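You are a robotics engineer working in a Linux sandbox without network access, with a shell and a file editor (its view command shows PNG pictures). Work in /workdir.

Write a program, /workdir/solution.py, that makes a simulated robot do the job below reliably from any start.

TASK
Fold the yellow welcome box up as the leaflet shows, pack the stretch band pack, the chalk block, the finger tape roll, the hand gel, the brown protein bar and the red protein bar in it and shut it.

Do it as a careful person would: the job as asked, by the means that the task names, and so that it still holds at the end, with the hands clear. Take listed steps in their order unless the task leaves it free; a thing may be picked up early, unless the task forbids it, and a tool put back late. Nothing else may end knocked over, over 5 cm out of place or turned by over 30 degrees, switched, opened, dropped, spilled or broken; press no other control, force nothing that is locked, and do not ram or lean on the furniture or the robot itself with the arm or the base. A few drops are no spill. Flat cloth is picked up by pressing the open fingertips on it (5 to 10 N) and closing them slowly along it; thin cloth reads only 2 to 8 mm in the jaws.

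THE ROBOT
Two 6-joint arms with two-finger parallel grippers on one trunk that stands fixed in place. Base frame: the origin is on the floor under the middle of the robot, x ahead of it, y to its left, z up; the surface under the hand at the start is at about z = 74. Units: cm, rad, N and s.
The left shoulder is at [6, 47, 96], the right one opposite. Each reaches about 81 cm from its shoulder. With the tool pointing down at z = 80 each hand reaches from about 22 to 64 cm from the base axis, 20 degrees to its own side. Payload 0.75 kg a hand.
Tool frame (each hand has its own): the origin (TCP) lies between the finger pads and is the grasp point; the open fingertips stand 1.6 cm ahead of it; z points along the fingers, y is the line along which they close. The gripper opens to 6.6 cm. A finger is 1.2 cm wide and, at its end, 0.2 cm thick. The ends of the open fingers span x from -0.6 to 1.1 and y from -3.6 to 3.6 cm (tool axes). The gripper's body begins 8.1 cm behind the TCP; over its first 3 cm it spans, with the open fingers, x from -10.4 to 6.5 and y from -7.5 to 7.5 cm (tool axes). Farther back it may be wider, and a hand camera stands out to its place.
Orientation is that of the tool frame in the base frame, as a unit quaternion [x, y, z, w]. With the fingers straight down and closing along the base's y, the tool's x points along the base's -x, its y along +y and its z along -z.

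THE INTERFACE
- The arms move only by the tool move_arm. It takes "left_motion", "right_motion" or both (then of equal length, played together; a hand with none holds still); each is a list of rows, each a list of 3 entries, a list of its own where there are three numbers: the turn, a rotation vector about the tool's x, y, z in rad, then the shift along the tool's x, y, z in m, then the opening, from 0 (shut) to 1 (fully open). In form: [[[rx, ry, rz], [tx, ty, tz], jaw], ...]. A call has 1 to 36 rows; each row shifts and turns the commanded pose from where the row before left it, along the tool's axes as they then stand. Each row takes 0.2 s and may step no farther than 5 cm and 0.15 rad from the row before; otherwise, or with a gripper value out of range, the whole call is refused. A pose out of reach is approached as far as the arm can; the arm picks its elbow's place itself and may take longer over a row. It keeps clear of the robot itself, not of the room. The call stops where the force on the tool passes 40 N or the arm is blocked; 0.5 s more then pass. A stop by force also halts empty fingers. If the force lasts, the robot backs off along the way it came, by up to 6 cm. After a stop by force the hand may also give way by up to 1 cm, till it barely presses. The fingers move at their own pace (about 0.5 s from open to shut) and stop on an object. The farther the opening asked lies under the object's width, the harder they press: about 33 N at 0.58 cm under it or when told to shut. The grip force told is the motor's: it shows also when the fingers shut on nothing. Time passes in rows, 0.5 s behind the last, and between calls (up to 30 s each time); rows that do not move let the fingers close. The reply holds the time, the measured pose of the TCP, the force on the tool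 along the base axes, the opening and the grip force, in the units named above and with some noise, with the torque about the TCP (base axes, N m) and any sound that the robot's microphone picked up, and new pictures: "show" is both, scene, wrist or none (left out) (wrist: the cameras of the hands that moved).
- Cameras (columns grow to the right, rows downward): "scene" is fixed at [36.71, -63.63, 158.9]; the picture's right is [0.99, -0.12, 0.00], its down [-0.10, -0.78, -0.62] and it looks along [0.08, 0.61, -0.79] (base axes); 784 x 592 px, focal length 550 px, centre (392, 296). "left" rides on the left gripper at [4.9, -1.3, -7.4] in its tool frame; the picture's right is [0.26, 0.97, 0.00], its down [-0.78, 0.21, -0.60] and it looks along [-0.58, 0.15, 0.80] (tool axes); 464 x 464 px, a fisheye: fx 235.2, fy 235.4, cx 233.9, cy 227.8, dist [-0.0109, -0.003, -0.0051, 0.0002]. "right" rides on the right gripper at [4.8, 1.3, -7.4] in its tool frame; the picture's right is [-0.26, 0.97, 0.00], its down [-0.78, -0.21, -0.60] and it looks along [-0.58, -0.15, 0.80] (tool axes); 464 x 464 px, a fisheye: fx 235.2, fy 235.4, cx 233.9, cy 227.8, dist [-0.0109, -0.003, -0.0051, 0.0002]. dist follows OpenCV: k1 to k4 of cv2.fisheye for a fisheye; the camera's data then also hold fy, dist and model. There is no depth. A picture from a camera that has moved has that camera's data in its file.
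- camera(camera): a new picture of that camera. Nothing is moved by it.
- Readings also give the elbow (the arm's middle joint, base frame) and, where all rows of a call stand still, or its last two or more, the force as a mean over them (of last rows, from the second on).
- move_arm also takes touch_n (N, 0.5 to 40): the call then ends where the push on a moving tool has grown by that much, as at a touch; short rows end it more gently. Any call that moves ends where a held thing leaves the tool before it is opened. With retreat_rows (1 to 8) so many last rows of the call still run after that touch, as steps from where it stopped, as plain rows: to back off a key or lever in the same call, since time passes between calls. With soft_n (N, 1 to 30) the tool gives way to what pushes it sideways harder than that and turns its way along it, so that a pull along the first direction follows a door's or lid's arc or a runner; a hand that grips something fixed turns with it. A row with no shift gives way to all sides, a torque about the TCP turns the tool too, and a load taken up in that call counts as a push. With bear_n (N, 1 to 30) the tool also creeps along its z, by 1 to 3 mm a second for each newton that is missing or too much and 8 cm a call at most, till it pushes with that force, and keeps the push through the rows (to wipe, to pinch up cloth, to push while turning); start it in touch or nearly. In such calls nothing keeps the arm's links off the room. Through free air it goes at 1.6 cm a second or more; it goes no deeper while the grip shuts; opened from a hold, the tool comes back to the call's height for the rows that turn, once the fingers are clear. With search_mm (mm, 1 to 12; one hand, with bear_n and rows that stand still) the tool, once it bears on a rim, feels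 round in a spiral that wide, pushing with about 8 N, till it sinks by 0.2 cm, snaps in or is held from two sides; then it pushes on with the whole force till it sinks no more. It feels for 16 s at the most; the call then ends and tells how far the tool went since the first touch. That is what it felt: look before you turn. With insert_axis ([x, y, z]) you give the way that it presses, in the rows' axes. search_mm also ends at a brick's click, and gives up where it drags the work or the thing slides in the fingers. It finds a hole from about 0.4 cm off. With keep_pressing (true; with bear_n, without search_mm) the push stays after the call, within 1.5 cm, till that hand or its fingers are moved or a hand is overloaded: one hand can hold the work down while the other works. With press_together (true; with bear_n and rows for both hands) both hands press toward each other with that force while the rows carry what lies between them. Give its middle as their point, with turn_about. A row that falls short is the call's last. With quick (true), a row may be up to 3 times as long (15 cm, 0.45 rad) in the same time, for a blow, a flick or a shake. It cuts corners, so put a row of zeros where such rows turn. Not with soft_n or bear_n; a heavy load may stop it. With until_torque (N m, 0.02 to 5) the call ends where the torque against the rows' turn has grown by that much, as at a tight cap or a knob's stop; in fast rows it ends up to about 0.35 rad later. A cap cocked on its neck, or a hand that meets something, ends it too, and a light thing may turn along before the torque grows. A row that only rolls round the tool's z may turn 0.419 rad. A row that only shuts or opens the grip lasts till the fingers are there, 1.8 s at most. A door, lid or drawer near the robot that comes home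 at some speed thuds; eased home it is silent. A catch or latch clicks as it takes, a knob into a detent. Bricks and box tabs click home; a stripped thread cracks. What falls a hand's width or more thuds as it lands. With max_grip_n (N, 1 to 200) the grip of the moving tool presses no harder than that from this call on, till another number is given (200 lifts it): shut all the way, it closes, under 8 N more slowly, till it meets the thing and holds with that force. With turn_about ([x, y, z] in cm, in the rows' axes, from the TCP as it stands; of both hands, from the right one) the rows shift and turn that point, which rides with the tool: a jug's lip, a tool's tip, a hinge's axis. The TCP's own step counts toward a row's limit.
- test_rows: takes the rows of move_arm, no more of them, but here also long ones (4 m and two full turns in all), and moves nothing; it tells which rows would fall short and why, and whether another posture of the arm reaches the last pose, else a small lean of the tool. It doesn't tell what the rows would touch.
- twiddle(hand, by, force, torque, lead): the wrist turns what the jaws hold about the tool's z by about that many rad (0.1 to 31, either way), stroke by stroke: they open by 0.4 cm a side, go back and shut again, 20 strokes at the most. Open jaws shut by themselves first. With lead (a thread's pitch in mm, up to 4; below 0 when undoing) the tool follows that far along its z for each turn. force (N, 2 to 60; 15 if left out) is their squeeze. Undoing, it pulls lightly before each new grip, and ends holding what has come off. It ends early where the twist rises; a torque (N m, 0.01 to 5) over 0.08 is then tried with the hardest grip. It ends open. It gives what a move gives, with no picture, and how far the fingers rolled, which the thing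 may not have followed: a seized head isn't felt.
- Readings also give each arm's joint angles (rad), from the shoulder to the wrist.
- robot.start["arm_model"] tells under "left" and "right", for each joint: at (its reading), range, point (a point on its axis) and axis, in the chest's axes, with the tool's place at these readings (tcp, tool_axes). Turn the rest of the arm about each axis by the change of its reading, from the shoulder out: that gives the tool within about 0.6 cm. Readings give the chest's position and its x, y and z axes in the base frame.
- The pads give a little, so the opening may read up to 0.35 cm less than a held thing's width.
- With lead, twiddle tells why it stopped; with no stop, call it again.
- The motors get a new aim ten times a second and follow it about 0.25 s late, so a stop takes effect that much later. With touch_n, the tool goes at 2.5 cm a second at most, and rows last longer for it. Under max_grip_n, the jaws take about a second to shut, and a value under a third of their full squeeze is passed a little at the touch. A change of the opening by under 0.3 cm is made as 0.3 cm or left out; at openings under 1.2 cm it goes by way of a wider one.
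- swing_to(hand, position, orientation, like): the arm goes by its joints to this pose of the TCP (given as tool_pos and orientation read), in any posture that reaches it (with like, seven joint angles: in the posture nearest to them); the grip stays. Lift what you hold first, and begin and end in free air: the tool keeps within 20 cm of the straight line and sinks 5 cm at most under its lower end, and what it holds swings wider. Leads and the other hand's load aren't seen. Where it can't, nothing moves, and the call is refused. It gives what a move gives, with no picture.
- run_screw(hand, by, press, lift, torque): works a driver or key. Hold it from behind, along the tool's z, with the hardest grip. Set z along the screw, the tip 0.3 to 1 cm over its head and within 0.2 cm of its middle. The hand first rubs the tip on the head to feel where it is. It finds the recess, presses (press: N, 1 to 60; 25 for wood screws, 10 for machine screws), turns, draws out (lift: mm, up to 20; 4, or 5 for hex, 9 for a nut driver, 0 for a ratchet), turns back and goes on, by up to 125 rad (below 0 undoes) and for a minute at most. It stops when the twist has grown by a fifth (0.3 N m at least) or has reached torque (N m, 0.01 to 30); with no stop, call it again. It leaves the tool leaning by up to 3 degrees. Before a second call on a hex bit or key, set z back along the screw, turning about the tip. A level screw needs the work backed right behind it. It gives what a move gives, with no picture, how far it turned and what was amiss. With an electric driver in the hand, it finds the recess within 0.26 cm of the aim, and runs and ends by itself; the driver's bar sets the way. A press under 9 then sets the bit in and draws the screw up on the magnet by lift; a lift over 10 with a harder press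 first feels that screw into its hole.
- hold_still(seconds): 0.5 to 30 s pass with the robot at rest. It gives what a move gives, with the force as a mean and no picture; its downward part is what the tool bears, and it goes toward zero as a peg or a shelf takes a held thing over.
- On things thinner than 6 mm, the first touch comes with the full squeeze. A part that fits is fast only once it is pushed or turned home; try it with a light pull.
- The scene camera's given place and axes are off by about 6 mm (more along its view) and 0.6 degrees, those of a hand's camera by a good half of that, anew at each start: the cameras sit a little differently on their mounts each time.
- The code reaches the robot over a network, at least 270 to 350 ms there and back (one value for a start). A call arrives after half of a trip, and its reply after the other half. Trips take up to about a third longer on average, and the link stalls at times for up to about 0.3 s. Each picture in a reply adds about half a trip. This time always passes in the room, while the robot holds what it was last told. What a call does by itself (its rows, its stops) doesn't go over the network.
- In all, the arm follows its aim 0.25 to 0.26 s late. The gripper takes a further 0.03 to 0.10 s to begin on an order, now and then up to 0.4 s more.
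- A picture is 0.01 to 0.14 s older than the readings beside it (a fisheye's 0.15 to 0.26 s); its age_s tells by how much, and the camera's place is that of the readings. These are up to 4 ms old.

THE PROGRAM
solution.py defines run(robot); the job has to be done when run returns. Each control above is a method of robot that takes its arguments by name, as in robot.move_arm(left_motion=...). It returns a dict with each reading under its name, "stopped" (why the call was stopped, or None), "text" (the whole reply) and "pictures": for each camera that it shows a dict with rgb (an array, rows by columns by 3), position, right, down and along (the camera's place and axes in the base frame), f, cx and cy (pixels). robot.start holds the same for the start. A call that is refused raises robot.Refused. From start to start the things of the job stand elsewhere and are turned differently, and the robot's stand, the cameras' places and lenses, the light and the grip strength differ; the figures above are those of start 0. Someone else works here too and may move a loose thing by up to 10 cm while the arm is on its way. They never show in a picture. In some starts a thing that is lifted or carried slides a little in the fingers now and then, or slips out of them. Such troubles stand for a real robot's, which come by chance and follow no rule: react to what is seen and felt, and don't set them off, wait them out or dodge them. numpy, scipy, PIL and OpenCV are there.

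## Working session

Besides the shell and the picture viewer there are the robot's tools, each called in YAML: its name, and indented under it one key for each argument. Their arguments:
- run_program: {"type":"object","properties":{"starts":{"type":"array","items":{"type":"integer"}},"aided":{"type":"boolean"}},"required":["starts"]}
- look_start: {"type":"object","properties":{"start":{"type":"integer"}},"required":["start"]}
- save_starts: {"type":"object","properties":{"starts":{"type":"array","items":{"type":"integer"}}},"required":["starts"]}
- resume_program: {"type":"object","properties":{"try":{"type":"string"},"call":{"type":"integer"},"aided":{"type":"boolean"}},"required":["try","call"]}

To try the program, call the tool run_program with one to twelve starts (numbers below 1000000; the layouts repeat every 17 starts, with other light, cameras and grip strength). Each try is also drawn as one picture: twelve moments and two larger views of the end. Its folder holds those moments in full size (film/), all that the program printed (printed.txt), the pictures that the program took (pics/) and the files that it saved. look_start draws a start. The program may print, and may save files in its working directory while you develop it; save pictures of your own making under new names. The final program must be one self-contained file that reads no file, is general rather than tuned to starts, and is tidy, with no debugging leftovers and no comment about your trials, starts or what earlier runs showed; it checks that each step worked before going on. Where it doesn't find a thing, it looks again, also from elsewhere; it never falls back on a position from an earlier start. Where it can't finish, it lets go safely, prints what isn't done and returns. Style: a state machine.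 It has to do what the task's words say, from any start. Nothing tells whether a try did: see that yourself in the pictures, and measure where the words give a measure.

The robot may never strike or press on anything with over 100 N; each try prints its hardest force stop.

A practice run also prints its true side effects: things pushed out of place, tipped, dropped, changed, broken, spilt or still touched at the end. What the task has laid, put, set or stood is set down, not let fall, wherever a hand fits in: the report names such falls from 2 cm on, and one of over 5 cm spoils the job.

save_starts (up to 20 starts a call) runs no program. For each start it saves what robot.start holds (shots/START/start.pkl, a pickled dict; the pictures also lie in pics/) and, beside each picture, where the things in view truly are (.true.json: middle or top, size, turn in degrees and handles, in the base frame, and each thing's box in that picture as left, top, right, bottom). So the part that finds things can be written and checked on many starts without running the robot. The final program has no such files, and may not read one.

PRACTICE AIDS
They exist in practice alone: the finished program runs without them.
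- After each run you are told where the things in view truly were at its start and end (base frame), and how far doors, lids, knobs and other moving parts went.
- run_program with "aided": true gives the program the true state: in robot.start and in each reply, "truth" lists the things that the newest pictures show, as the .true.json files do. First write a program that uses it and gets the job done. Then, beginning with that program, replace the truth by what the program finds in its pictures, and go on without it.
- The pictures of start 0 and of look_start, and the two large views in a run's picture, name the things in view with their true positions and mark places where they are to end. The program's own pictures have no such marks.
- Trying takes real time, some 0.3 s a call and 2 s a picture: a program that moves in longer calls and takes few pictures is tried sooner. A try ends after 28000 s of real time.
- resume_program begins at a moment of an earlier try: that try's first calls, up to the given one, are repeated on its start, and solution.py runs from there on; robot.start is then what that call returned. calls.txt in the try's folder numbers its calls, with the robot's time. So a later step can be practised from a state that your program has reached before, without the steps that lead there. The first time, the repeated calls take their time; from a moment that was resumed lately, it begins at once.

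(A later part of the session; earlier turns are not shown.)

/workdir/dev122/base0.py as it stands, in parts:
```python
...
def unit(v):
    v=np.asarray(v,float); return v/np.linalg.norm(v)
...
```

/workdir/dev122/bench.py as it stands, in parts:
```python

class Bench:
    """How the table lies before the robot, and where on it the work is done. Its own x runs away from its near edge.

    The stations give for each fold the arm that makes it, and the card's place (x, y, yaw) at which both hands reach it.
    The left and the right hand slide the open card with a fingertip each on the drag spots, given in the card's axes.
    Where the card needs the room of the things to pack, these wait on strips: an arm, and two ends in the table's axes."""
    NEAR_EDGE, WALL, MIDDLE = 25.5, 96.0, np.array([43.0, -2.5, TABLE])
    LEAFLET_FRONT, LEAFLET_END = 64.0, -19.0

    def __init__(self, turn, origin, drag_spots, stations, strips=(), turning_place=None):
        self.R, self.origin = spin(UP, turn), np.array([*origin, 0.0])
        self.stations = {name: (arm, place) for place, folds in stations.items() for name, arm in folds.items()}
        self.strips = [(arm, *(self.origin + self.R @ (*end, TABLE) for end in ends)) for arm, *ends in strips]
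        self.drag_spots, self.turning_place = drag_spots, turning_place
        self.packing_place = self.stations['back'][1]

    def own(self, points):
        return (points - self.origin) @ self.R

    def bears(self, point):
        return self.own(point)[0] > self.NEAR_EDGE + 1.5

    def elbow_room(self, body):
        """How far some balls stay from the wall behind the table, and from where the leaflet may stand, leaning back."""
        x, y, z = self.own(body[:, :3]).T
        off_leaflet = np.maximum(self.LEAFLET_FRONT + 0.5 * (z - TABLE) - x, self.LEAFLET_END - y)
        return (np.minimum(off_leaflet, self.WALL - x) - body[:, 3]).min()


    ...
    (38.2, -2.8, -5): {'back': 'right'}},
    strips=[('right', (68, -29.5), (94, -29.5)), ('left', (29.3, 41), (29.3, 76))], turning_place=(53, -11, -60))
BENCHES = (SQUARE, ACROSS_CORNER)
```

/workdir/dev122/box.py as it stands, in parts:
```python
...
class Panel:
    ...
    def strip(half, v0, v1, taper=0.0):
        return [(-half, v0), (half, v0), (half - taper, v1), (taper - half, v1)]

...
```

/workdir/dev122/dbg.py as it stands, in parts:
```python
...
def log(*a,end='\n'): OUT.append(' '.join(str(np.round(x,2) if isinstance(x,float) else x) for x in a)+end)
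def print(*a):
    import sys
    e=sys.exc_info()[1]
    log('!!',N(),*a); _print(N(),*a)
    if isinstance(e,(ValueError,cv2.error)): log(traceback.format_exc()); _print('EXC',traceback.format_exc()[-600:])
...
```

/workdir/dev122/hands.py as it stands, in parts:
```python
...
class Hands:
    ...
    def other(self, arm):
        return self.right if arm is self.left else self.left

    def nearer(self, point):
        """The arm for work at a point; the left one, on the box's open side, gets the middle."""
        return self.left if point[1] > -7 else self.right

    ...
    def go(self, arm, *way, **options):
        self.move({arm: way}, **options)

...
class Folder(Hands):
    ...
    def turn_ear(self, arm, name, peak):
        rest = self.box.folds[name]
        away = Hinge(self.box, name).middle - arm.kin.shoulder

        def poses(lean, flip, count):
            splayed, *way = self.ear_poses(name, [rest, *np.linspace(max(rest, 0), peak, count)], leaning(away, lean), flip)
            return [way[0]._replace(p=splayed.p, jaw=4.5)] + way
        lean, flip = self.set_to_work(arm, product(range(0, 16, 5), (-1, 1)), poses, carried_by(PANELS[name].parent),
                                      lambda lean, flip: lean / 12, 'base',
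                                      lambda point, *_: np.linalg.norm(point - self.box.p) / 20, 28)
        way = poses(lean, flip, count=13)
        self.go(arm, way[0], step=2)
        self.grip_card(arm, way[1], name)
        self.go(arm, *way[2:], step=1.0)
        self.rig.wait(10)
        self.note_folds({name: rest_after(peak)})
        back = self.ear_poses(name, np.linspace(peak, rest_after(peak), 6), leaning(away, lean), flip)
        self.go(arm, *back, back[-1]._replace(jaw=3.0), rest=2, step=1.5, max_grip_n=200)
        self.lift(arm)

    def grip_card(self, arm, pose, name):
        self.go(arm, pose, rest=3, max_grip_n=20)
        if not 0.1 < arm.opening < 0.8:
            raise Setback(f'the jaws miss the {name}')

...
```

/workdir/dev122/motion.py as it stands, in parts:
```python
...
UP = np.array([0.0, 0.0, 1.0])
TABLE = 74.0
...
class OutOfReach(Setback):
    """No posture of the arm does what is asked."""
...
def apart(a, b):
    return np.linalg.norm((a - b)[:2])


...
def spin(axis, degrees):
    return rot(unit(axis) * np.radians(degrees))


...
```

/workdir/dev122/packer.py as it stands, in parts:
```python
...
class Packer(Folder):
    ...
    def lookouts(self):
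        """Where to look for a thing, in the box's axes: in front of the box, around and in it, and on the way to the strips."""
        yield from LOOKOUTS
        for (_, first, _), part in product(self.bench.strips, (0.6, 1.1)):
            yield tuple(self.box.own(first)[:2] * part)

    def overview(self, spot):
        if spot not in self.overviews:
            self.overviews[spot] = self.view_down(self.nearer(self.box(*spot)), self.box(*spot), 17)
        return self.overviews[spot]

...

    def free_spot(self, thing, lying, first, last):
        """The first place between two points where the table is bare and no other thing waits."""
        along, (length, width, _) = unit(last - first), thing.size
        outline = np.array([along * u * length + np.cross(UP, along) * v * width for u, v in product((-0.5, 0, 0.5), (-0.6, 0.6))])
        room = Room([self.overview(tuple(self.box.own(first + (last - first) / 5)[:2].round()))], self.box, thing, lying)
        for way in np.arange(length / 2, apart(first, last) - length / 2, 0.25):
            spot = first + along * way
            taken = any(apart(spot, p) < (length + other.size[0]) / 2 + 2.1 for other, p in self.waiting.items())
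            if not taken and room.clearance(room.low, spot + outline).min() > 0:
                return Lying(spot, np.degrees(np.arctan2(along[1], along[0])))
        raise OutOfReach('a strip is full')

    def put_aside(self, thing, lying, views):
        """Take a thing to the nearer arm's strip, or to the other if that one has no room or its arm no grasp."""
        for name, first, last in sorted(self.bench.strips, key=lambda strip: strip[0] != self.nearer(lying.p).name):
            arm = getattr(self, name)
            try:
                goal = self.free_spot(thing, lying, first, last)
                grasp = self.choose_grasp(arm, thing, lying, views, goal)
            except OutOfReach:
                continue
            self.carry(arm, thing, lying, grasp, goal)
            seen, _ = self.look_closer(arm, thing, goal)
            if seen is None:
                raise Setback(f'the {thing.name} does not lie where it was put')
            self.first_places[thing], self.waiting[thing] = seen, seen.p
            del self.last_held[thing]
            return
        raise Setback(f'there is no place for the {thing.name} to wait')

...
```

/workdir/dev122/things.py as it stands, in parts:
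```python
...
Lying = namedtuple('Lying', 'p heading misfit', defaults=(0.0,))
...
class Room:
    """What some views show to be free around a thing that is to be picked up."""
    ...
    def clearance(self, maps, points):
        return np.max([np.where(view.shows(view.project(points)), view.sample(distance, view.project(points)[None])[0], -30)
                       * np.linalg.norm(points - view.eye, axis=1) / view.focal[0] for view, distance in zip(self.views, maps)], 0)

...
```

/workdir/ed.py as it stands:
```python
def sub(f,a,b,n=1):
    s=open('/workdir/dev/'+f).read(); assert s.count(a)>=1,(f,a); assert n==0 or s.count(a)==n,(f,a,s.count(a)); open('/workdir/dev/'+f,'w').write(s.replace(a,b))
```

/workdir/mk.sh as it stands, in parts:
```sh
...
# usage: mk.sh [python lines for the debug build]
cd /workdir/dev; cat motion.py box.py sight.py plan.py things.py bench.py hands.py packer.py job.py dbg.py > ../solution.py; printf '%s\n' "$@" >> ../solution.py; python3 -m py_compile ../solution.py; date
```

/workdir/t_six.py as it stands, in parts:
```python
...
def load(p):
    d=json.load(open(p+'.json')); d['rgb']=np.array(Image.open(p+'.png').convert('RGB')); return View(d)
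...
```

```bash
cd /workdir && cat dev/dbg.py && cat lp.py
```

```text
import pickle, copy, traceback, time
np.set_printoptions(precision=2, suppress=True, linewidth=200)
LOG=[]; TRUTH={}; MARKS={}; BASE=[0]; DBG={}; OUT=[]; COUNT=[0]
_print=print
def log(*a,end='\n'): OUT.append(' '.join(str(np.round(x,2) if isinstance(x,float) else x) for x in a)+end)
def print(*a):
    import sys
    e=sys.exc_info()[1]
    log('!!',N(),*a); _print(N(),*a)
    if isinstance(e,(ValueError,cv2.error)): log(traceback.format_exc()); _print('EXC',traceback.format_exc()[-600:])
def short(n): return n.replace('yellow welcome box','').strip().replace('right ','near ').replace('left ','far ').replace('wall top','rim').replace(' wall','').replace('lid flap','tuck').replace('lid ','')
def N(): return '#%d'%(BASE[0]+COUNT[0])
class Counted:
    def __init__(s,r): s.r=r; s.start=r.start; s.Refused=r.Refused
    def __getattr__(s,k):
        f=getattr(s.r,k)
        def call(**kw):
            if SHOW[0] and k=='move_arm': kw['show']='scene' if SHOW[0]=='scene' and 'show' not in kw else 'both'
            COUNT[0]+=1; reply=f(**kw)
            if 'truth' in reply: TRUTH.update({short(t['name']):t for t in reply['truth']})
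            return reply
        return call
SHOW=[False]; JOB=[None]
_take=Rig.take
def _t(self,reply):
    r=_take(self,reply); h=JOB[0].hands
    LOG.append(dict(reply,n=BASE[0]+COUNT[0],box=(h.box.R,h.box.p,dict(h.box.folds)),aim={a.name:a.aim for a in self.arms},cal={a.name:(a.offset,a.camera_shift,a.camera_turn,a.table_tint) for a in self.arms}))
    if reply['stopped']: print('STOP',reply['stopped'][:130])
    for l in reply['text'].split('\n'):
        if 'heard' in l: log(N(),l[-110:])
        if 'out of reach' in l: print(l[-110:])
    return r
Rig.take=_t
_move=Rig.move
def _m(self,ways,**o):
    r=_move(self,ways,**o)
    who=[f.name for f in traceback.extract_stack() if f.name not in('_m','go','move','<module>')][-1]
    if who not in('travel','picture','lift','settle','hover','_tr'):
        log(N(),who,*['%s d %s F %s op %.2f'%(a.name[0],a.p-a.aim[1],np.round(a.force),a.opening) for a in ways],tru() if SHOW[0] else '')
    return r
Rig.move=_m
def tru():
    t={short(t['name']):t for t in JOB[0].hands.rig.reply.get('truth',[])}; b=t.get('')
    return 'T %s %s'%(b and '%.1f %.1f %.0f/%d'%(*b['centre'][:2],(b['yaw']+360)%360-180,b['tilt']),' '.join('%s=%.0f'%(''.join(w[0] for w in k.split()) if ' ' in k else k,v['now']) for k,v in sorted(t.items()) if 'now' in v and abs(v['now'])>0.7))
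_fit=fit_outline
def fit_outline(*a,**k):
    r=_fit(*a,**k); DBG.setdefault('q',[]).append(round(r[1],2)); return r
_locate=Hands.locate
def _l(s,view,folds=(),shapes=({},)):
    DBG['q']=[]
    try: return _locate(s,view,folds,shapes)
    finally: b=s.box; log(N(),'  V',b.p[:2],'%.1f'%b.yaw,'q',*DBG['q'],{k:round(b.folds[k]) for k in list(folds)+['inner']*(len(shapes)>1)},tru())
Hands.locate=_l
_lsq=least_squares
def least_squares(*a,**k):
    r=_lsq(*a,**k); DBG['cal']=r.cost; return r
_cal=Hands.calibrate
def _c(s):
    DBG['q']=[]
    try: _cal(s)
    finally: log(N(),'cal',DBG.get('cal'),*DBG['q'],s.box.p,s.box.yaw,tru())
Hands.calibrate=_c
_choose=choose
def choose(dislike,*groups):
    t0=time.process_time(); v=_choose(dislike,*groups); k=0; sp=[]
    for g in groups:
        n=len(g[0].option); sp+=[c.spare for c in g if list(c.option)==v[k:k+n]][:1]; k+=n
    who=traceback.extract_stack()[-2].name
    if who not in('view_down',): log(N(),'  choose',who,v,np.array(sp),'%.1fs'%(time.process_time()-t0))
    return v
def _show(tag,thing,r):
    t=TRUTH.get(thing.name)
    log(N(),'  '+tag,thing.name[:6],r and (np.round(r.p,1).tolist(),round(r.heading),round(float(r.misfit),1)),'T',t and (t['centre'],t['yaw'],t.get('tilt')))
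_again=Packer.seen_again
def _li(s,view,thing,lying,misfit):
    r=_again(s,view,thing,lying,misfit); _show('I',thing,r); return r
Packer.seen_again=_li
_range=Packer.range_on
def _ra(s,arm,thing,rough):
    r=_range(s,arm,thing,rough); _show('S',thing,r[0]); return r
Packer.range_on=_ra
_isp=Packer.is_packed
def _ip(s,arm,thing):
    r=_isp(s,arm,thing); t=TRUTH.get(thing.name); b=TRUTH.get('')
    if t and b: log(N(),'  P',thing.name[:6],r,'off',np.round((np.array(t['centre'])-b['centre'])@spin(UP,b['yaw']+180)-[*thing.slot[:2],0],1),'yaw',(t['yaw']-b['yaw'])%180,'tilt',t.get('tilt'))
    return r
Packer.is_packed=_ip
DROPS={}
_travel=Hands.travel
def _tr(s,arm,pose):
    who=traceback.extract_stack()[-2].name
    if who=='carry' and s.set_down and DROPS.get(s.set_down[1].name[:3]):
        v=DROPS[s.set_down[1].name[:3]].pop(0); rows=arm.rows
        def cut(way,step,turn):
            out=[]
            for p in way:
                (R0,p0)=arm.aim; n=1+int(np.linalg.norm(p.p-p0)/1.0); w=rotvec(R0.T@p.R)
                for t in np.arange(1,n+1)/n:
                    q=Pose(R0@rot(w*t),p0+(p.p-p0)*t,0.0)
                    if q.p[2]>TABLE+9.5 and ((q.p-s.box.p)@s.box.R)[1]<v:
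                        out+=rows([q],step,turn); arm.jaw=6.6; return out+rows([Pose(p=q.p+unit(p.p-p0)*1.5)],step,turn)+rows([Pose()],step,turn)
                out+=rows([p],step,turn)
            return out
        arm.rows=cut
        try: _travel(s,arm,pose)
        except Setback: pass
        finally: del arm.rows
        raise Setback('DROPPED at v=%.1f'%v)
    return _travel(s,arm,pose)
Hands.travel=_tr
def mark(job,name):
    h=job.hands; k=name; i=1
    while k in MARKS: i+=1; k='%s%d'%(name,i)
    MARKS[k]=copy.deepcopy(dict(call=BASE[0]+COUNT[0],truth=TRUTH,box=(h.box.R,h.box.p,dict(h.box.folds)),holder=h.holder and h.holder.name,clicks=h.rig.clicks,
        bench=BENCHES.index(h.bench),waiting={t.name:p for t,p in h.waiting.items()},firsts={t.name:tuple(l) for t,l in h.first_places.items()},ease=h.ease,placed=h.placed,packed=[t.name for t in h.packed],state=name,job={k:v for k,v in job.__dict__.items() if k not in('robot','hands','left','right','state','unsure')},
        arms=[({k:v for k,v in a.__dict__.items() if k not in('kin','bench')},a.kin.__dict__) for a in h.rig.arms]))
    log('== MARK',k,N(),'t=%.0f'%h.rig.reply.get('time_s',0))
def restore(robot,m):
    job=object.__new__(Job); h=job.hands=object.__new__(Packer); g=h.rig=object.__new__(Rig); job.robot=g.robot=robot; g.reply=robot.start; arms=[]
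    for d,k in m['arms']:
        a=object.__new__(Arm); a.__dict__.update(d); a.kin=object.__new__(Kinematics); a.kin.__dict__.update(k); arms.append(a)
    g.arms=tuple(arms); g.left,g.right=h.left,h.right=job.left,job.right=arms; h.box=Box(*m['box']); TRUTH.update(m['truth']); BASE[0]=m['call']
    h.holder=m['holder'] and getattr(h,m['holder']); g.clicks=m['clicks']; h.ease=m['ease']; h.placed=m.get('placed'); h.packed=[t for t in THINGS if t.name in m['packed']]; h.overviews={}; h.set_down=None; h.last_held={}
    by={t.name:t for t in THINGS}; h.first_places={by[n]:Lying(*l) for n,l in m.get('firsts',{}).items()}; h.waiting={by[n]:p for n,p in m.get('waiting',{}).items()}; h.take_bench(BENCHES[m.get('bench',0)])
    job.__dict__.update(m['job']); job.unsure=None; job.peaks.setdefault('front',100); job.state=getattr(job,{'crease_rim':'raise_front'}.get(m['state'],m['state'])); JOB[0]=job
    return job
def resume(robot,run,name): return restore(robot,pickle.load(open('/workdir/runs/%s/marks.pkl'%run,'rb'))[name])
def _wrap(name):
    f=getattr(Job,name)
    def g(self):
        if self.state.__name__==name:
            mark(self,name); SHOW[0]=name in SHOW_IN
            if name==STOP_AT: return None
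        return f(self)
    g.__name__=name; setattr(Job,name,g)
for _n in [n for n,f in Job.__dict__.items() if callable(f) and n not in('__init__','run','let_go','recover','crease','go_to_station') and f.__code__.co_argcount==1]: _wrap(_n)
RESUME=None; STOP_AT=None; SHOW_IN=(); SCRIPT=None
def run(robot):
    robot=Counted(robot)
    try:
        if RESUME: job=resume(robot,*RESUME)
        else:
            TRUTH.update({short(t['name']):t for t in robot.start.get('truth',[])}); job=JOB[0]=Job(robot)
        SCRIPT(job) if SCRIPT else job.run()
    finally:
        pickle.dump([robot.start]+LOG,open('log.pkl','wb')); pickle.dump(MARKS,open('marks.pkl','wb')); open('dbg.txt','w').write(''.join(OUT))
import pickle,sys,cv2,numpy as np
run=sys.argv[1]; L={r.get('n',0):r for r in pickle.load(open(f'runs/{run}/log.pkl','rb'))}
ims=[]
for a in sys.argv[2:]:
    n,c=a.split(':'); P=L[int(n)]['pictures']; c={'l':'left','r':'right','s':'scene'}[c]; im=P[c]['rgb'][...,::-1].copy()
    im=cv2.resize(im,None,fx=600/im.shape[0],fy=600/im.shape[0]); cv2.putText(im,a,(5,20),0,0.7,(255,255,255),2); ims.append(im)
rows=[np.hstack(ims[i:i+2]) if len(ims[i:i+2])==2 else np.hstack([ims[i],ims[i]*0]) for i in range(0,len(ims),2)]
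w=max(r.shape[1] for r in rows); cv2.imwrite('v/a.png',np.vstack([np.pad(r,((0,0),(0,w-r.shape[1]),(0,0))) for r in rows]))
```

```bash
cd /workdir && grep -n -B6 -A2 'jaws miss' runs/123_start184/dbg.txt | cut -c1-200 | head -60; echo ----; grep -n -A12 'MARK turn_ears ' runs/123_start180/dbg.txt | cut -c1-200; echo; diff dev111/hands.py dev/hands.py | grep -n -A30 'def ear_poses\|turn_ear' | head -80
```

```text
70-#100   choose set_to_work [5, 1, 29, 34, 0, 0] [1.01 1.19] 0.6s
71-#103 set_to_work l d [-0.1   0.17  0.09] F [ 3. -6. 18.] op 0.00 
72-#104 set_to_work l d [-0.1   0.19  0.08] F [ 5. -8. 24.] op 0.00 
73-#105   V [40.58 -4.39] 12.4 q 0.94 {} T 40.3 -4.6 13/0 fbe=-24 fs=89 nfe=-22 ns=88
74-#106 turn_ear r d [-0.24 -0.42 -0.48] F [-10.  -8.   2.] op 4.49 
75-#107 grip_card r d [-0.14 -0.07 -0.24] F [ 8.  5. -3.] op 1.03 
76:!! #107 turn_ears: the jaws miss the far back ear
77-#108 let_go r d [-0.18 -0.04 -0.32] F [ 8.  6. -3.] op 3.03 
78-#113   V [40.5  -4.48] 12.3 q 1.0 1.0 {'far back ear': -14} T 40.4 -4.7 13/0 fbe=-12 ffe=-24 fs=90 nfe=-22 ns=88
--
80-#113   choose set_to_work [5, 1, 29, 34, 0, 0] [1.17 1.2 ] 0.4s
81-#116 set_to_work l d [-0.29  0.04  0.08] F [ 3. -4. 18.] op 0.00 
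82-#117 set_to_work l d [-0.28  0.05  0.07] F [ 6. -9. 25.] op 0.00 
83-#118   V [40.6  -4.57] 12.5 q 0.93 {} T 40.4 -4.7 13/0 fbe=-12 fs=90 nfe=-22 ns=88
84-#119 turn_ear r d [-0.12 -0.27 -0.01] F [-10.  -7.   1.] op 4.49 
85-#120 grip_card r d [-0.11 -0.14 -0.11] F [11.  8. -3.] op 0.97 
86:!! #120 turn_ears: the jaws miss the far back ear
87-#121 let_go r d [-0.19 -0.09 -0.1 ] F [ 6.  4. -2.] op 3.01 
88-#126   V [40.51 -4.52] 12.3 q 1.0 1.0 {'far back ear': -12} T 40.4 -4.7 13/0 fbe=-12 ffe=-24 fs=90 nfe=-22 ns=88
--
90-#126   choose set_to_work [5, 1, 29, 34, 0, 0] [1.17 1.2 ] 0.3s
91-#129 set_to_work l d [-0.13  0.05  0.08] F [ 5. -5. 20.] op 0.00 
92-#130 set_to_work l d [-0.12  0.06  0.08] F [ 5. -6. 24.] op 0.00 
93-#131   V [40.62 -4.57] 12.5 q 0.94 {} T 40.4 -4.7 13/0 fbe=-12 fs=90 nfe=-22 ns=88
94-#132 turn_ear r d [-0.07 -0.27 -0.16] F [-10.  -7.   1.] op 4.46 
95-#133 grip_card r d [-0.04 -0.27 -0.24] F [12.  7. -3.] op 0.93 
96:!! #133 turn_ears: the jaws miss the far back ear
97-#134 let_go r d [-0.16 -0.3  -0.23] F [ 7.  4. -3.] op 3.01 
98-#139   V [40.51 -4.53] 12.3 q 1.0 1.0 {'far back ear': -12} T 40.4 -4.7 13/0 fbe=-12 ffe=-24 fs=90 nfe=-22 ns=88
--
100-#139   choose set_to_work [5, 1, 29, 34, 0, 0] [1.18 1.2 ] 0.4s
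101-#142 set_to_work l d [-0.22  0.08  0.07] F [ 5. -4. 20.] op 0.00 
102-#143 set_to_work l d [-0.21  0.09  0.07] F [ 5. -9. 24.] op 0.00 
103-#144   V [40.62 -4.56] 12.5 q 0.94 {} T 40.4 -4.7 13/0 fbe=-12 fs=90 nfe=-22 ns=88
104-#145 turn_ear r d [-0.19 -0.19 -0.08] F [-9. -6.  1.] op 4.49 
105-#146 grip_card r d [-0.12 -0.16 -0.23] F [10.  7. -3.] op 1.03 
106:!! #146 turn_ears: the jaws miss the far back ear
107-#147 let_go r d [-0.24 -0.2  -0.18] F [ 6.  4. -3.] op 3.01 
108-#152   V [40.47 -4.54] 12.3 q 1.0 1.0 {'far back ear': -12} T 40.4 -4.7 13/0 fbe=-12 ffe=-24 fs=90 nfe=-22 ns=88
--
110-#152   choose set_to_work [5, 1, 29, 34, 0, 0] [1.2 1.2] 0.4s
111-#155 set_to_work l d [-0.2   0.15  0.09] F [ 4. -3. 19.] op 0.00 
112-#156 set_to_work l d [-0.19  0.17  0.08] F [ 4. -4. 26.] op 0.00 
113-#157   V [40.58 -4.64] 12.5 q 0.93 {} T 40.4 -4.7 13/0 fbe=-12 fs=90 nfe=-22 ns=88
114-#158 turn_ear r d [-0.19 -0.2  -0.02] F [-10.  -6.   0.] op 4.47 
115-#159 grip_card r d [-0.1  -0.23 -0.2 ] F [11.  8. -3.] op 0.94 
116:!! #159 turn_ears: the jaws miss the far back ear
117-#160 let_go r d [-0.23 -0.26 -0.16] F [ 6.  4. -3.] op 3.01 
118-== MARK give_up #162 t=399
----
61:== MARK turn_ears #90 t=232
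62-#90   choose drag [10, -30] [2.99] 0.0s
63-#90   choose drag [10, -30] [3.74] 0.0s
64-#94   V [43.03 -5.36] -18.8 q 0.89 {} T 42.2 -4.8 -18/0 ffe=-29 nfe=-23 rim=1
65-#95 drag l d [0.01 0.18 0.08] F [-6.  6.  1.] op 0.00 r d [0.04 0.12 0.14] F [-5. -2.  3.] op 0.00 
66-#96 drag l d [-0.03  0.24  0.04] F [ 1. -2. 14.] op 0.00 r d [-0.02  0.05  0.1 ] F [-2. -3. 13.] op 0.00 
67-#97 drag l d [-0.4   0.15  0.13] F [ 8. -4.  5.] op 0.00 r d [-0.06  0.29  0.1 ] F [-10.  -0.  11.] op 0.00 
68-#98 drag l d [-0.1   0.01  0.07] F [ 5. -5. -3.] op 0.00 r d [ 0.01 -0.04 -0.01] F [ 6.  4. -2.] op 0.00 
69-#100   V [40.6 -3.7] 12.0 q 0.8 {} T 39.5 -3.5 13/0 fbe=-29 nfe=-23 ns=89
70-#100   choose drag [10, -30] [3.74] 0.0s
71-#100   choose drag [10, -30] [3.74] 0.0s
72-#103   V [40.39 -4.  ] 12.8 q 0.83 {} T 39.5 -3.5 13/0 nfe=-23
73-#104 drag l d [-0.02  0.08  0.27] F [-4.  5.  2.] op 0.00 r d [-0.08 -0.03  0.04] F [-5. -3.  2.] op 0.00 
```

```bash
cd /workdir && python3 - <<'P'
from ed import sub
sub('hands.py',"""        self.go(arm, way[0], step=2)
        self.grip_card(arm, way[1], name)""","""        self.go(arm, way[0], way[1]._replace(jaw=way[0].jaw), step=2)
        self.grip_card(arm, way[1], name)""")
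P
cat ed.py; grep -n 'MARK\|!!\|choose choose_grasp\|  I \|  S ' runs/123_start23/dbg.txt | cut -c1-190 | sed -n 1,70p
```

```text
def sub(f,a,b,n=1):
    s=open('/workdir/dev/'+f).read(); assert s.count(a)>=1,(f,a); assert n==0 or s.count(a)==n,(f,a,s.count(a)); open('/workdir/dev/'+f,'w').write(s.replace(a,b))
1:== MARK find_blank #0 t=0
2:== MARK calibrate #1 t=0
4:== MARK clear_bench #23 t=65
5:#28   I red pr ([45.3, 1.6, 74.0], 141, 0.3) T ([45.5, 1.6, 74.9], -38.0, 0)
6:#30   choose choose_grasp [180, 0, 25, 0, 1.5, np.float64(0.0)] [3.83] 1.1s
7:#32   I red pr ([45.0, 1.5, 74.0], 141, 0.5) T ([45.5, 1.6, 74.9], -38.0, 0)
8:#36   I red pr ([44.9, 1.5, 74.0], 142, 0.6) T ([45.5, 1.6, 74.9], -38.0, 0)
15:#47   I red pr ([52.8, 18.6, 74.0], 45, 0.6) T ([52.8, 18.7, 74.9], 46.0, 0)
16:== MARK clear_bench2 #47 t=118
17:#49   I brown  ([38.6, -1.3, 74.0], 146, 0.3) T ([38.8, -1.3, 74.9], -34.0, 0)
18:#49   choose choose_grasp [180, 0, 10, 0, 1.5, np.float64(0.0)] [1.18] 1.4s
19:#51   I brown  ([38.5, -1.4, 74.0], 145, 0.2) T ([38.8, -1.3, 74.9], -34.0, 0)
20:#54   I brown  ([38.3, -1.3, 74.0], 146, 0.3) T ([38.8, -1.3, 74.9], -34.0, 0)
27:#67   I brown  ([61.3, 27.2, 74.0], 45, 0.6) T ([61.3, 27.2, 74.9], 46.0, 0)
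28:== MARK clear_bench3 #67 t=155
29:#69   I hand g ([51.4, -18.3, 74.0], 136, 0.4) T ([52.1, -18.4, 75.0], -43.0, 0)
30:#71   choose choose_grasp [180, 0, 10, 0, 1.5, np.float64(0.0)] [1.51] 1.8s
31:#73   I hand g ([51.5, -18.3, 74.0], 136, 0.2) T ([52.1, -18.4, 75.0], -43.0, 0)
32:#77   I hand g ([51.5, -18.3, 74.0], 136, 0.3) T ([52.1, -18.4, 75.0], -43.0, 0)
39:#88   I hand g ([28.8, -64.8, 74.0], 134, 0.2) T ([29.8, -65.2, 75.0], -45.0, 0)
40:== MARK clear_bench4 #88 t=205
41:#90   I finger ([64.1, -10.0, 74.0], 153, 0.6) T ([64.0, -9.6, 75.2], -128.0, 0)
42:#90   choose choose_grasp [240, 0, 35, 22, 1.5, 0] [1.56] 4.8s
43:#92   I finger ([64.0, -10.0, 74.0], 2, 0.5) T ([64.0, -9.6, 75.2], -128.0, 0)
44:#96   I finger ([64.0, -10.0, 74.0], 60, 0.2) T ([64.0, -9.6, 75.2], -128.0, 0)
51:#109   I finger ([34.2, -70.4, 74.0], 80, 0.3) T ([34.7, -70.0, 75.2], 159.0, 0)
52:== MARK clear_bench5 #109 t=253
53:#111   I chalk  ([53.7, -8.1, 74.0], 125, 0.3) T ([53.7, -7.7, 75.1], -145.0, 0)
54:#111   choose choose_grasp [270, 0, 15, 0, 1.5, 0] [1.73] 0.8s
55:#113   I chalk  ([53.7, -8.1, 74.0], 125, 0.4) T ([53.7, -7.7, 75.1], -145.0, 0)
56:#117   I chalk  ([53.7, -8.1, 74.0], 125, 0.2) T ([53.7, -7.7, 75.1], -145.0, 0)
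63:#130   I chalk  ([39.4, -75.1, 74.0], 45, 0.1) T ([40.0, -74.8, 75.1], 136.0, 0)
64:== MARK clear_bench6 #130 t=297
65:#132   I stretc ([57.9, 0.0, 74.0], 127, 1.1) T ([58.0, 0.4, 75.0], -52.0, 0)
66:#132   choose choose_grasp [180, 0, 35, 0, 1.5, np.float64(-3.198)] [1.23] 2.5s
67:#134   I stretc ([57.5, 0.3, 74.0], 127, 0.5) T ([58.0, 0.4, 75.0], -52.0, 0)
68:#138   I stretc ([57.3, 0.4, 74.0], 127, 0.7) T ([58.0, 0.4, 75.0], -52.0, 0)
75:#151   I stretc ([69.5, 35.4, 74.0], 44, 0.3) T ([69.6, 35.6, 75.0], 45.0, 0)
76:== MARK clear_bench7 #151 t=338
77:== MARK fetch_blank #151 t=338
103:== MARK crease_sides #196 t=448
119:== MARK crease_sides2 #215 t=500
135:== MARK crease_sides3 #236 t=562
136:== MARK turn_ears #236 t=562
159:!! #262 turn_ears: the jaws miss the far back ear
162:== MARK turn_ears2 #268 t=627
169:!! #275 turn_ears: the jaws miss the far back ear
172:== MARK turn_ears3 #281 t=656
179:!! #288 turn_ears: the jaws miss the far back ear
182:== MARK turn_ears4 #294 t=684
192:== MARK turn_ears5 #306 t=723
199:!! #314 turn_ears: the jaws miss the near back ear
202:== MARK turn_ears6 #320 t=754
209:!! #327 turn_ears: the jaws miss the near back ear
212:== MARK turn_ears7 #333 t=783
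222:== MARK turn_ears8 #345 t=821
248:== MARK turn_ears9 #377 t=910
258:== MARK turn_ears10 #390 t=956
259:== MARK raise_front #390 t=956
290:== MARK roll_front #426 t=1034
321:== MARK lock_front #465 t=1126
327:== MARK crease_lid_flaps #472 t=1139
350:== MARK crease_lid_flaps2 #501 t=1202
373:== MARK crease_lid_flaps3 #533 t=1284
388:== MARK crease_lid_flaps4 #553 t=1352
389:== MARK raise_back #553 t=1352
409:== MARK pack #586 t=1450
410:#594   I stretc ([69.5, 35.4, 74.0], 44, 0.3) T ([69.6, 35.6, 75.0], 45.0, 0)
411:!! #594 pack: a place is out of reach
413:== MARK pack2 #598 t=1480
```

```bash
cd /workdir && ls runs/123_start23 runs/123_start23/film; ls runs/122_start6 runs/118_start6
```

```text
runs/123_start23:
calls.txt
dbg.txt
film
film.png
log.pkl
marks.pkl
pics
printed.txt
solution.py

runs/123_start23/film:
00_0s.png
01_44s.png
02_88s.png
03_143s.png
04_240s.png
05_375s.png
06_519s.png
07_721s.png
08_892s.png
09_1112s.png
10_1304s.png
11_1595s.png
runs/118_start6:
calls.txt
dbg.txt
film
film.png
log.pkl
marks.pkl
pics
printed.txt
solution.py

runs/122_start6:
calls.txt
dbg.txt
film
film.png
log.pkl
marks.pkl
pics
printed.txt
solution.py
```

look_start:
  start: 23

```text
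time_s: 0.0
left_tool_pos: [38.47, 63.11, 103.67]
left_orientation: [-0.001, 1.0, -0.004, -0.012]
left_wrist_force: [-0.6, -0.2, 0.3]
left_torque: [-0.01, 0.02, 0.01]
left_opening: 6.6
left_gripper_force: 0.0
left_joint angles: [-0.459, 0.031, 0.0, 1.611, -0.003, 1.525, -0.457]
left_elbow: [12.21, 50.09, 125.8]
right_tool_pos: [34.28, -23.92, 107.26]
right_orientation: [-0.002, 1.0, -0.006, -0.007]
right_wrist_force: [-0.2, -0.5, -0.3]
right_torque: [-0.05, 0.01, 0.01]
right_opening: 6.6
right_gripper_force: 0.0
right_joint angles: [0.684, 0.031, 0.0, 1.491, 0.0, 1.639, 0.681]
right_elbow: [11.41, -42.6, 125.8]
chest position: [-0.02, 0.01, 95.99]
chest axes: [[1.0, 0.0004, 0.0], [-0.0004, 1.0, 0.0], [0.0, 0.0, 1.0]]
pictures: runs/124_start23/pics/000_scene.png, runs/124_start23/pics/000_right.png, runs/124_start23/pics/000_left.png
```

View /workdir/runs/124_start23/pics/000_scene.png

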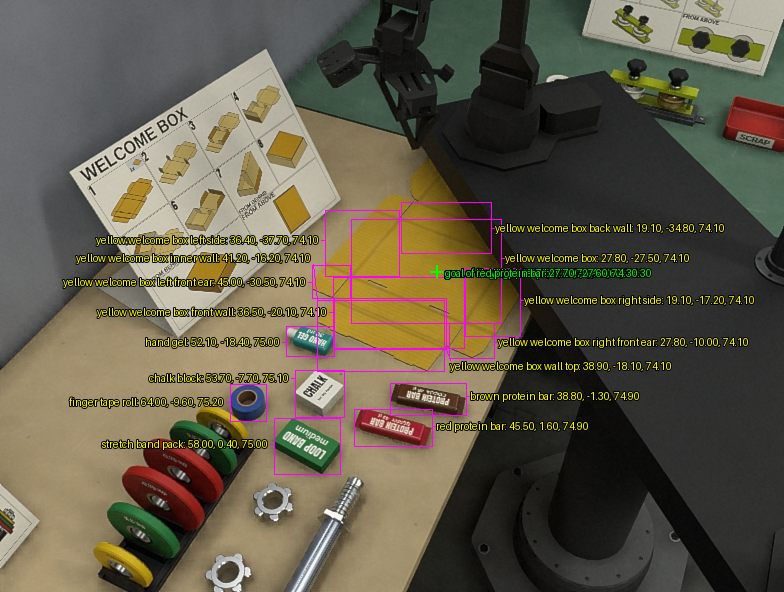

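View /workdir/runs/123_start23/film/10_1304s.png

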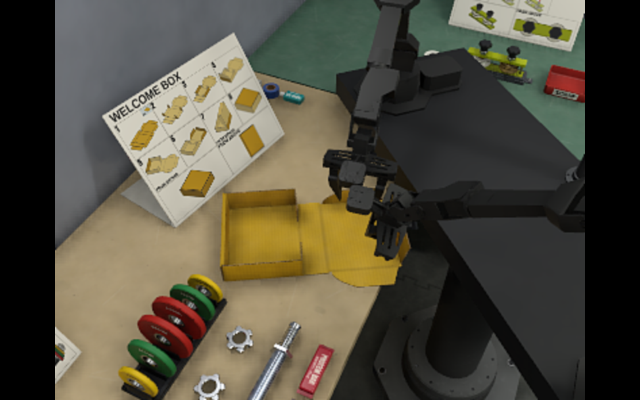

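```bash
cd /workdir && python3 - <<'P'
from ed import sub
sub('packer.py','''    def free_spot(self, thing, lying, first, last):
        """The first place between two points where the table is bare and no other thing waits."""
        along, (length, width, _) = unit(last - first), thing.size
        outline = np.array([along * u * length + np.cross(UP, along) * v * width for u, v in product((-0.5, 0, 0.5), (-0.6, 0.6))])
        room = Room([self.overview(tuple(self.box.own(first + (last - first) / 5)[:2].round()))], self.box, thing, lying)
        for way in np.arange(length / 2, apart(first, last) - length / 2, 0.25):
            spot = first + along * way
            taken = any(apart(spot, p) < (length + other.size[0]) / 2 + 2.1 for other, p in self.waiting.items())
            if not taken and room.clearance(room.low, spot + outline).min() > 0:
                return Lying(spot, np.degrees(np.arctan2(along[1], along[0])))
        raise OutOfReach('a strip is full')
''','''    def free_spot(self, thing, lying, strip):
        """The first place on a strip where the table is bare and no other thing waits."""
        _, first, last, heading = strip
        R, size = spin(UP, heading), np.array(thing.size)
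        outline = (size * list(product((-0.5, 0, 0.5), (-0.6, 0.6), [0]))) @ R.T
        room = Room([self.overview(tuple(self.box.own(first + (last - first) / 5)[:2].round()))], self.box, thing, lying)
        for way in np.arange(size[0] / 2, apart(first, last) - size[0] / 2, 0.25):
            spot = first + unit(last - first) * way
            taken = any((np.abs((p - spot) @ R) < (size + other.size) / 2 + 2.1).all() for other, p in self.waiting.items())
            if not taken and room.clearance(room.low, np.array(list(filter(self.bench.bears, spot + outline)))).min() > 0:
                return Lying(spot, heading)
        raise OutOfReach('a strip is full')
''')
sub('packer.py','''        for name, first, last in sorted(self.bench.strips, key=lambda strip: strip[0] != self.nearer(lying.p).name):
            arm = getattr(self, name)
            try:
                goal = self.free_spot(thing, lying, first, last)
''','''        for strip in sorted(self.bench.strips, key=lambda strip: strip.arm != self.nearer(lying.p).name):
            arm = getattr(self, strip.arm)
            try:
                goal = self.free_spot(thing, lying, strip)
''')
sub('packer.py','''        for (_, first, _), part in product(self.bench.strips, (0.6, 1.1)):
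            yield tuple(self.box.own(first)[:2] * part)''','''        for strip, part in product(self.bench.strips, (0.6, 1.1)):
            yield tuple(self.box.own(strip.first)[:2] * part)''')
sub('bench.py','''

class Bench:''','''

Strip = namedtuple('Strip', 'arm first last heading')


class Bench:''')
sub('bench.py','''these wait on strips: an arm, and two ends in the table's axes."""''','''these wait on strips, given in the table's axes."""''')
sub('bench.py','''        self.strips = [(arm, *(self.origin + self.R @ (*end, TABLE) for end in ends)) for arm, *ends in strips]
''','''        self.strips = [Strip(arm, *(self.origin + self.R @ (*end, TABLE) for end in ends), heading + turn)
                       for arm, *ends, heading in strips]
''')
sub('bench.py','''    strips=[('right', (68, -29.5), (94, -29.5)), ('left', (29.3, 41), (29.3, 76))], turning_place=(53, -11, -60))''','''    strips=[Strip('right', (68, -29.5), (94, -29.5), 0), Strip('left', (29.3, 41), (29.3, 76), 50)],
    turning_place=(53, -11, -60))''')
P
sed -n '/MARK fetch_blank/,/MARK crease_sides /p' runs/123_start57/dbg.txt | cut -c1-220; grep -n '^15[2-9] \|^16[0-2] \|^ *15[2-9]\b' runs/123_start57/calls.txt | cut -c1-250
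```

```text
== MARK fetch_blank #154 t=345
#154   choose drag [40, -30] [1.66] 0.1s
#155   choose drag [10, -30] [2.76] 0.0s
#157   V [ 27.84 -27.69] -50.7 q 0.99 {} T 27.8 -27.5 -50/0 
#158 drag r d [0.06 0.05 0.2 ] F [-3. -3.  2.] op 0.00 
!! #159 STOP stopped in row 4 (right hand): the force on the tool passed its limit at 40 N (the readings are from after the stop); the commande
#159 drag r d [0. 0. 0.] F [ 2.  2. -1.] op 0.00 
!! #159 fetch_blank: an arm was stopped
#165   V [ 30.35 -24.82] -50.1 q 0.99 {} T 30.3 -24.6 -49/0 
== MARK fetch_blank2 #165 t=369
#165   choose drag [35, -30] [1.69] 0.0s
#165   choose drag [10, -30] [3.74] 0.0s
#167   V [ 30.48 -24.77] -50.3 q 0.99 {} T 30.3 -24.6 -49/0 
#168 drag r d [0.04 0.06 0.17] F [-4. -2.  2.] op 0.00 
#169 drag r d [0.14 0.12 0.23] F [-2. -2. 13.] op 0.00 
#170 drag r d [ 0.05 -0.01  0.15] F [-6. -7. 10.] op 0.00 
#171 drag r d [-0.03 -0.04 -0.1 ] F [ 6.  4. -2.] op 0.00 
#173   V [ 40.75 -15.38] -49.4 q 0.98 {} T 40.7 -14.9 -49/0 
#173   choose drag [35, -30] [2.5] 0.0s
#173   choose drag [10, -30] [3.74] 0.0s
#176   V [ 40.74 -15.48] -49.4 q 0.98 {} T 40.7 -14.9 -49/0 
#177 drag l d [-0.2   0.07 -0.08] F [-6.  7.  2.] op 0.00 r d [ 0.13 -0.06  0.19] F [-3. -1.  2.] op 0.00 
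#178 drag l d [-0.19 -0.07  0.05] F [-2.  4. 11.] op 0.00 r d [0.36 0.05 0.19] F [-1.  0. 14.] op 0.00 
#179 drag l d [-0.32  0.28  0.15] F [ 8. -6.  6.] op 0.00 r d [0.23 0.23 0.12] F [-8.  0. 10.] op 0.00 
#180 drag l d [-0.02 -0.03  0.09] F [ 6. -6. -2.] op 0.00 r d [ 0.14 -0.01 -0.05] F [ 1.  1. -4.] op 0.00 
#182   V [ 40.93 -14.37] -24.4 q 0.98 {} T 40.8 -13.9 -24/0 
#182   choose drag [15, -30] [3.65] 0.0s
#182   choose drag [10, -30] [3.74] 0.0s
#185   V [ 40.92 -14.5 ] -24.3 q 0.98 {} T 40.8 -13.9 -24/0 
#186 drag l d [-0.15  0.11  0.03] F [-7.  7.  2.] op 0.00 r d [ 0.06 -0.09  0.16] F [-4. -1.  1.] op 0.00 
#187 drag l d [-0.03 -0.01  0.05] F [-3.  3. 11.] op 0.00 r d [ 0.22 -0.04  0.22] F [-3. -0. 10.] op 0.00 
#188 drag l d [-0.27 -0.22  0.09] F [-10.   8.  12.] op 0.00 r d [-0.34 -0.27  0.07] F [8. 2. 5.] op 0.00 
#189 drag l d [ 0.05 -0.02 -0.02] F [ 7. -8. -2.] op 0.00 r d [0.15 0.03 0.06] F [ 1. -0. -4.] op 0.00 
#191   V [ 40.58 -15.21] -32.2 q 0.98 {} T 40.5 -14.8 -31/0 
#209 cal 10.29 0.99 0.99 1.0 0.99 0.99 0.99 0.99 0.99 0.99 0.99 0.99 0.99 0.98 0.98 0.97 0.99 0.96 0.99 0.99 0.99 0.99 0.81 0.96 0.98 0.98 0.98 0.98 0.98 0.98 0.98 0.99 0.99 0.99 0.99 0.99 0.99 1.0 0.85 0.91 1.0 0.97 1.0
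== MARK crease_sides #209 t=471
152:152 340.3 s move_arm
153:153 343.8 s move_arm
154:154 344.8 s move_arm
155:155 349.4 s move_arm
156:156 355.1 s move_arm
157:157 356.3 s move_arm
158:158 358.0 s move_arm
159:159 359.8 s move_arm
160:160 361.2 s move_arm
161:161 362.3 s swing_to
162:162 364.0 s move_arm
```

```bash
cd /workdir && python3 - <<'P'
import pickle,numpy as np
np.set_printoptions(precision=2,suppress=True)
L={r.get('n',0):r for r in pickle.load(open('runs/123_start57/log.pkl','rb'))}
for n in (156,157,158,159,160,161,168,169):
    r=L[n]; print(n,r['time_s'],r['right_tool_pos'],r['right_orientation'],r['right_joint angles'],r['right_wrist_force'],'aim',r['aim']['right'][1])
print(L[159]['text'][:900])
for run in ('23','40','74'):
    print(run); import subprocess
    print(subprocess.run(f"sed -n '/MARK fetch_blank /,/MARK crease_sides /p' runs/123_start{run}/dbg.txt | cut -c1-150 | head -9",shell=True,capture_output=True,text=True).stdout)
P
```

```text
156 355.1 [30.3, -24.56, 84.62] [-0.599, 0.795, 0.008, 0.092] [0.747, 0.075, 0.0, 2.281, -0.007, 0.6, -0.538] [4.2, 3.0, -1.7] aim [ 30.35 -25.09  84.5 ]
157 356.3 [30.29, -24.57, 84.62] [-0.599, 0.795, 0.008, 0.092] [0.747, 0.075, 0.0, 2.281, -0.007, 0.6, -0.538] [3.5, 3.8, -1.8] aim [ 30.35 -25.09  84.5 ]
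158 358.0 [31.4, -23.53, 77.16] [-0.6, 0.794, 0.007, 0.093] [0.747, 0.33, 0.0, 2.267, -0.012, 0.358, -0.536] [-3.1, -3.0, 1.9] aim [ 31.46 -24.12  77.02]
159 359.8 [31.72, -23.3, 76.14] [-0.598, 0.795, 0.008, 0.099] [0.747, 0.367, 0.0, 2.262, -0.012, 0.316, -0.532] [2.5, 2.0, -1.4] aim [ 31.46 -24.12  75.92]
160 361.2 [31.7, -23.31, 76.13] [-0.598, 0.795, 0.009, 0.098] [0.747, 0.367, 0.0, 2.262, -0.01, 0.316, -0.534] [0.7, 2.0, -0.2] aim [ 31.84 -23.84  76.2 ]
161 362.3 [31.68, -23.32, 76.13] [-0.598, 0.795, 0.009, 0.098] [0.747, 0.367, 0.0, 2.262, -0.01, 0.316, -0.534] [2.1, 2.3, -1.9] aim [ 31.84 -23.84  76.2 ]
168 374.4 [33.92, -20.48, 77.11] [-0.606, 0.79, 0.009, 0.093] [0.759, 0.408, 0.0, 2.114, -0.002, 0.433, -0.548] [-3.6, -1.8, 2.4] aim [ 34.05 -21.12  77.02]
169 376.1 [34.02, -20.43, 76.07] [-0.606, 0.79, 0.01, 0.094] [0.759, 0.44, 0.0, 2.112, -0.002, 0.401, -0.548] [-2.4, -2.0, 13.2] aim [ 34.05 -21.12  75.92]
time_s: 359.8
left_tool_pos: [32.89, 25.81, 94.23]
left_orientation: [0.341, 0.94, 0.011, -0.001]
left_wrist_force: [2.1, -2.1, 0.7]
left_torque: [0.05, 0.07, 0.03]
left_opening: 6.61
left_gripper_force: 0.0
left_joint angles: [0.679, 0.028, 0.0, 1.943, -0.021, 1.182, -0.01]
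left_elbow: [11.31, 42.68, 125.81]
right_tool_pos: [31.72, -23.3, 76.14]
right_orientation: [-0.598, 0.795, 0.008, 0.099]
right_wrist_force: [2.5, 2.0, -1.4]
right_torque: [-0.09, 0.09, -0.02]
right_opening: 0.0
right_gripper_force: 0.1
right_joint angles: [0.747, 0.367, 0.0, 2.262, -0.012, 0.316, -0.532]
right_elbow: [17.99, -35.89, 121.9]
right joints allow a turn about the tool's z of: [3.491, -2.443]
chest position: [0.01, 0.0, 96.02]
chest axes: [[1.0, 0.0, 0.0], [0.0, 1.0, 0.0], [0.0, 0.0, 1.0]]
stops so far: 1, the hardest at 40 N
stopped in row 4 (right hand): the force on the tool passed its limit at 40 N (t
23
== MARK fetch_blank #151 t=338
#151   choose drag [40, -30] [1.79] 0.1s
#152   choose drag [10, -30] [2.54] 0.0s
#154   V [ 27.53 -27.63] -50.6 q 1.0 {} T 27.8 -27.5 -50/0 
#155 drag r d [-0.11  0.22  0.02] F [-3. -2.  2.] op 0.00 
#156 drag r d [0.01 0.27 0.08] F [-4. -2. 17.] op 0.00 
#157 drag r d [0.05 0.28 0.12] F [-7. -8. 14.] op 0.00 
#158 drag r d [-0.17  0.17 -0.23] F [ 6.  5. -2.] op 0.00 
#160   V [ 40.73 -15.33] -50.6 q 0.98 {} T 40.9 -14.9 -50/0 

40
== MARK fetch_blank #155 t=331
#155   choose drag [40, -30] [1.72] 0.1s
#156   choose drag [10, -30] [2.99] 0.0s
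#158   V [ 28.03 -27.56] -50.5 q 0.99 {} T 27.8 -27.5 -50/0 
#159 drag r d [-0.01  0.15  0.15] F [-3. -2.  2.] op 0.00 
#160 drag r d [0.09 0.25 0.31] F [-4. -4. 18.] op 0.00 
#161 drag r d [0.01 0.1  0.25] F [-6. -8. 13.] op 0.00 
#162 drag r d [-0.12  0.05  0.07] F [ 5.  4. -2.] op 0.00 
#164   V [ 40.67 -15.29] -50.0 q 0.97 {} T 40.4 -15.0 -49/0 

74
== MARK fetch_blank #181 t=376
#181   choose drag [40, -30] [1.86] 0.1s
#182   choose drag [10, -30] [2.61] 0.0s
#184   V [ 27.66 -27.51] -50.7 q 1.0 {} T 27.8 -27.5 -50/0 
#185 drag r d [-0.01  0.12  0.19] F [-3. -3.  1.] op 0.00 
#186 drag r d [0.1  0.2  0.13] F [-1. -2. 12.] op 0.00 
#187 drag r d [-0.01  0.18  0.15] F [-7. -7. 11.] op 0.00 
#188 drag r d [-0.13  0.12 -0.05] F [ 6.  5. -1.] op 0.00 
#190   V [ 40.48 -15.47] -50.3 q 0.97 {} T 40.5 -15.2 -50/0 
```

```bash
cd /workdir && sed -n '/MARK pack /,$p' runs/123_start74/dbg.txt | cut -c1-200 | head -60
```

```text
== MARK pack #560 t=1335
#568   I stretc ([69.6, 35.7, 74.0], 44, 0.2) T ([69.7, 35.7, 75.0], 45.0, 0)
#568   choose choose_grasp [0, 0, 25, 0, 1.5, np.float64(-3.198)] [-0.26] 1.2s
#570   I stretc ([69.9, 35.3, 74.0], 44, 0.3) T ([69.7, 35.7, 75.0], 45.0, 0)
#574   I stretc ([69.8, 35.2, 74.0], 44, 0.5) T ([69.7, 35.7, 75.0], 45.0, 0)
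#575 pick_up l d [-0.03 -0.25  0.04] F [-14.   4.   2.] op 6.11 
#576 pick_up l d [ 0.09 -0.24  0.15] F [-11.   4.   3.] op 6.11 
#577 pick_up l d [ 0.3  -0.26  0.1 ] F [ 1. -1.  2.] op 4.56 
!! #578 STOP stopped in row 5 (left hand): the held thing left the tool; the commanded pose is now the measured one
!! #578 pack: an arm was stopped
#579 let_go l d [ 0.09 -0.02 -0.  ] F [ 1. -1.  0.] op 0.00 
#580 put_down l d [ 0.09  0.   -0.01] F [ 2. -1.  0.] op 0.59 
#581 put_down l d [ 0.09  0.05 -0.12] F [ 5. -2. -0.] op 6.57 
#586   V [37.95 -2.57] -5.3 q 0.89 {} T 37.7 -2.6 -5/0 back=38 fbe=89 ffe=90 fs=90 front=90 inner=95 rim=85 tuck=66
== MARK pack2 #586 t=1386
#592   S stretc None T ([68.1, 33.4, 75.9], 42.0, 13)
#600   S stretc None T ([68.1, 33.4, 75.9], 42.0, 13)
#612   S stretc None T ([68.1, 33.4, 75.9], 42.0, 13)
#618   S stretc None T ([68.1, 33.4, 75.9], 42.0, 13)
#634   S stretc None T ([68.1, 33.4, 75.9], 42.0, 13)
!! #634 pack: the stretch band pack is not to be seen
#638   V [37.95 -2.59] -5.4 q 0.9 {} T 37.7 -2.6 -5/0 back=38 fbe=89 ffe=90 fs=90 front=90 inner=95 nbe=89 rim=85
== MARK pack3 #638 t=1488
#644   S stretc None T ([68.1, 33.4, 75.9], 42.0, 13)
#652   S stretc None T ([68.1, 33.4, 75.9], 42.0, 13)
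#664   S stretc None T ([68.1, 33.4, 75.9], 42.0, 13)
#670   S stretc None T ([68.1, 33.4, 75.9], 42.0, 13)
#686   S stretc None T ([68.1, 33.4, 75.9], 42.0, 13)
!! #686 pack: the stretch band pack is not to be seen
#690   V [37.97 -2.56] -5.4 q 0.92 {} T 37.7 -2.6 -5/0 back=38 fbe=89 ffe=90 fs=90 front=90 inner=95 nbe=89 rim=85
== MARK pack4 #690 t=1592
#696   S stretc None T ([68.1, 33.4, 75.9], 42.0, 13)
#704   S stretc None T ([68.1, 33.4, 75.9], 42.0, 13)
#716   S stretc None T ([68.1, 33.4, 75.9], 42.0, 13)
#722   S stretc None T ([68.1, 33.4, 75.9], 42.0, 13)
#738   S stretc None T ([68.1, 33.4, 75.9], 42.0, 13)
!! #738 pack: the stretch band pack is not to be seen
#742   V [37.96 -2.58] -5.4 q 0.9 {} T 37.7 -2.6 -5/0 back=38 fbe=89 ffe=90 fs=90 front=90 inner=95 nbe=89 rim=85
== MARK pack5 #742 t=1696
#748   S stretc None T ([68.1, 33.4, 75.9], 42.0, 13)
#756   S stretc None T ([68.1, 33.4, 75.9], 42.0, 13)
#768   S stretc None T ([68.1, 33.4, 75.9], 42.0, 13)
#774   S stretc None T ([68.1, 33.4, 75.9], 42.0, 13)
#790   S stretc None T ([68.1, 33.4, 75.9], 42.0, 13)
!! #790 pack: the stretch band pack is not to be seen
== MARK give_up #792 t=1795
!! #792 Not done: the stretch band pack is not packed; the chalk block is not packed; the finger tape roll is not packed; the hand gel is not packed; the brown protein bar is not packed; the red prote
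```

```bash
cd /workdir && python3 - <<'P'
import pickle
L={r.get('n',0):r for r in pickle.load(open('runs/123_start74/log.pkl','rb'))}
print([(n,list(L[n]['pictures'])) for n in range(586,602) if n in L and L[n].get('pictures')])
P
python3 lp.py 123_start74 588:l 590:l 592:l
```

```text
[(586, ['left']), (588, ['left']), (590, ['left']), (592, ['left']), (594, ['left']), (596, ['left']), (598, ['left']), (600, ['left'])]
```

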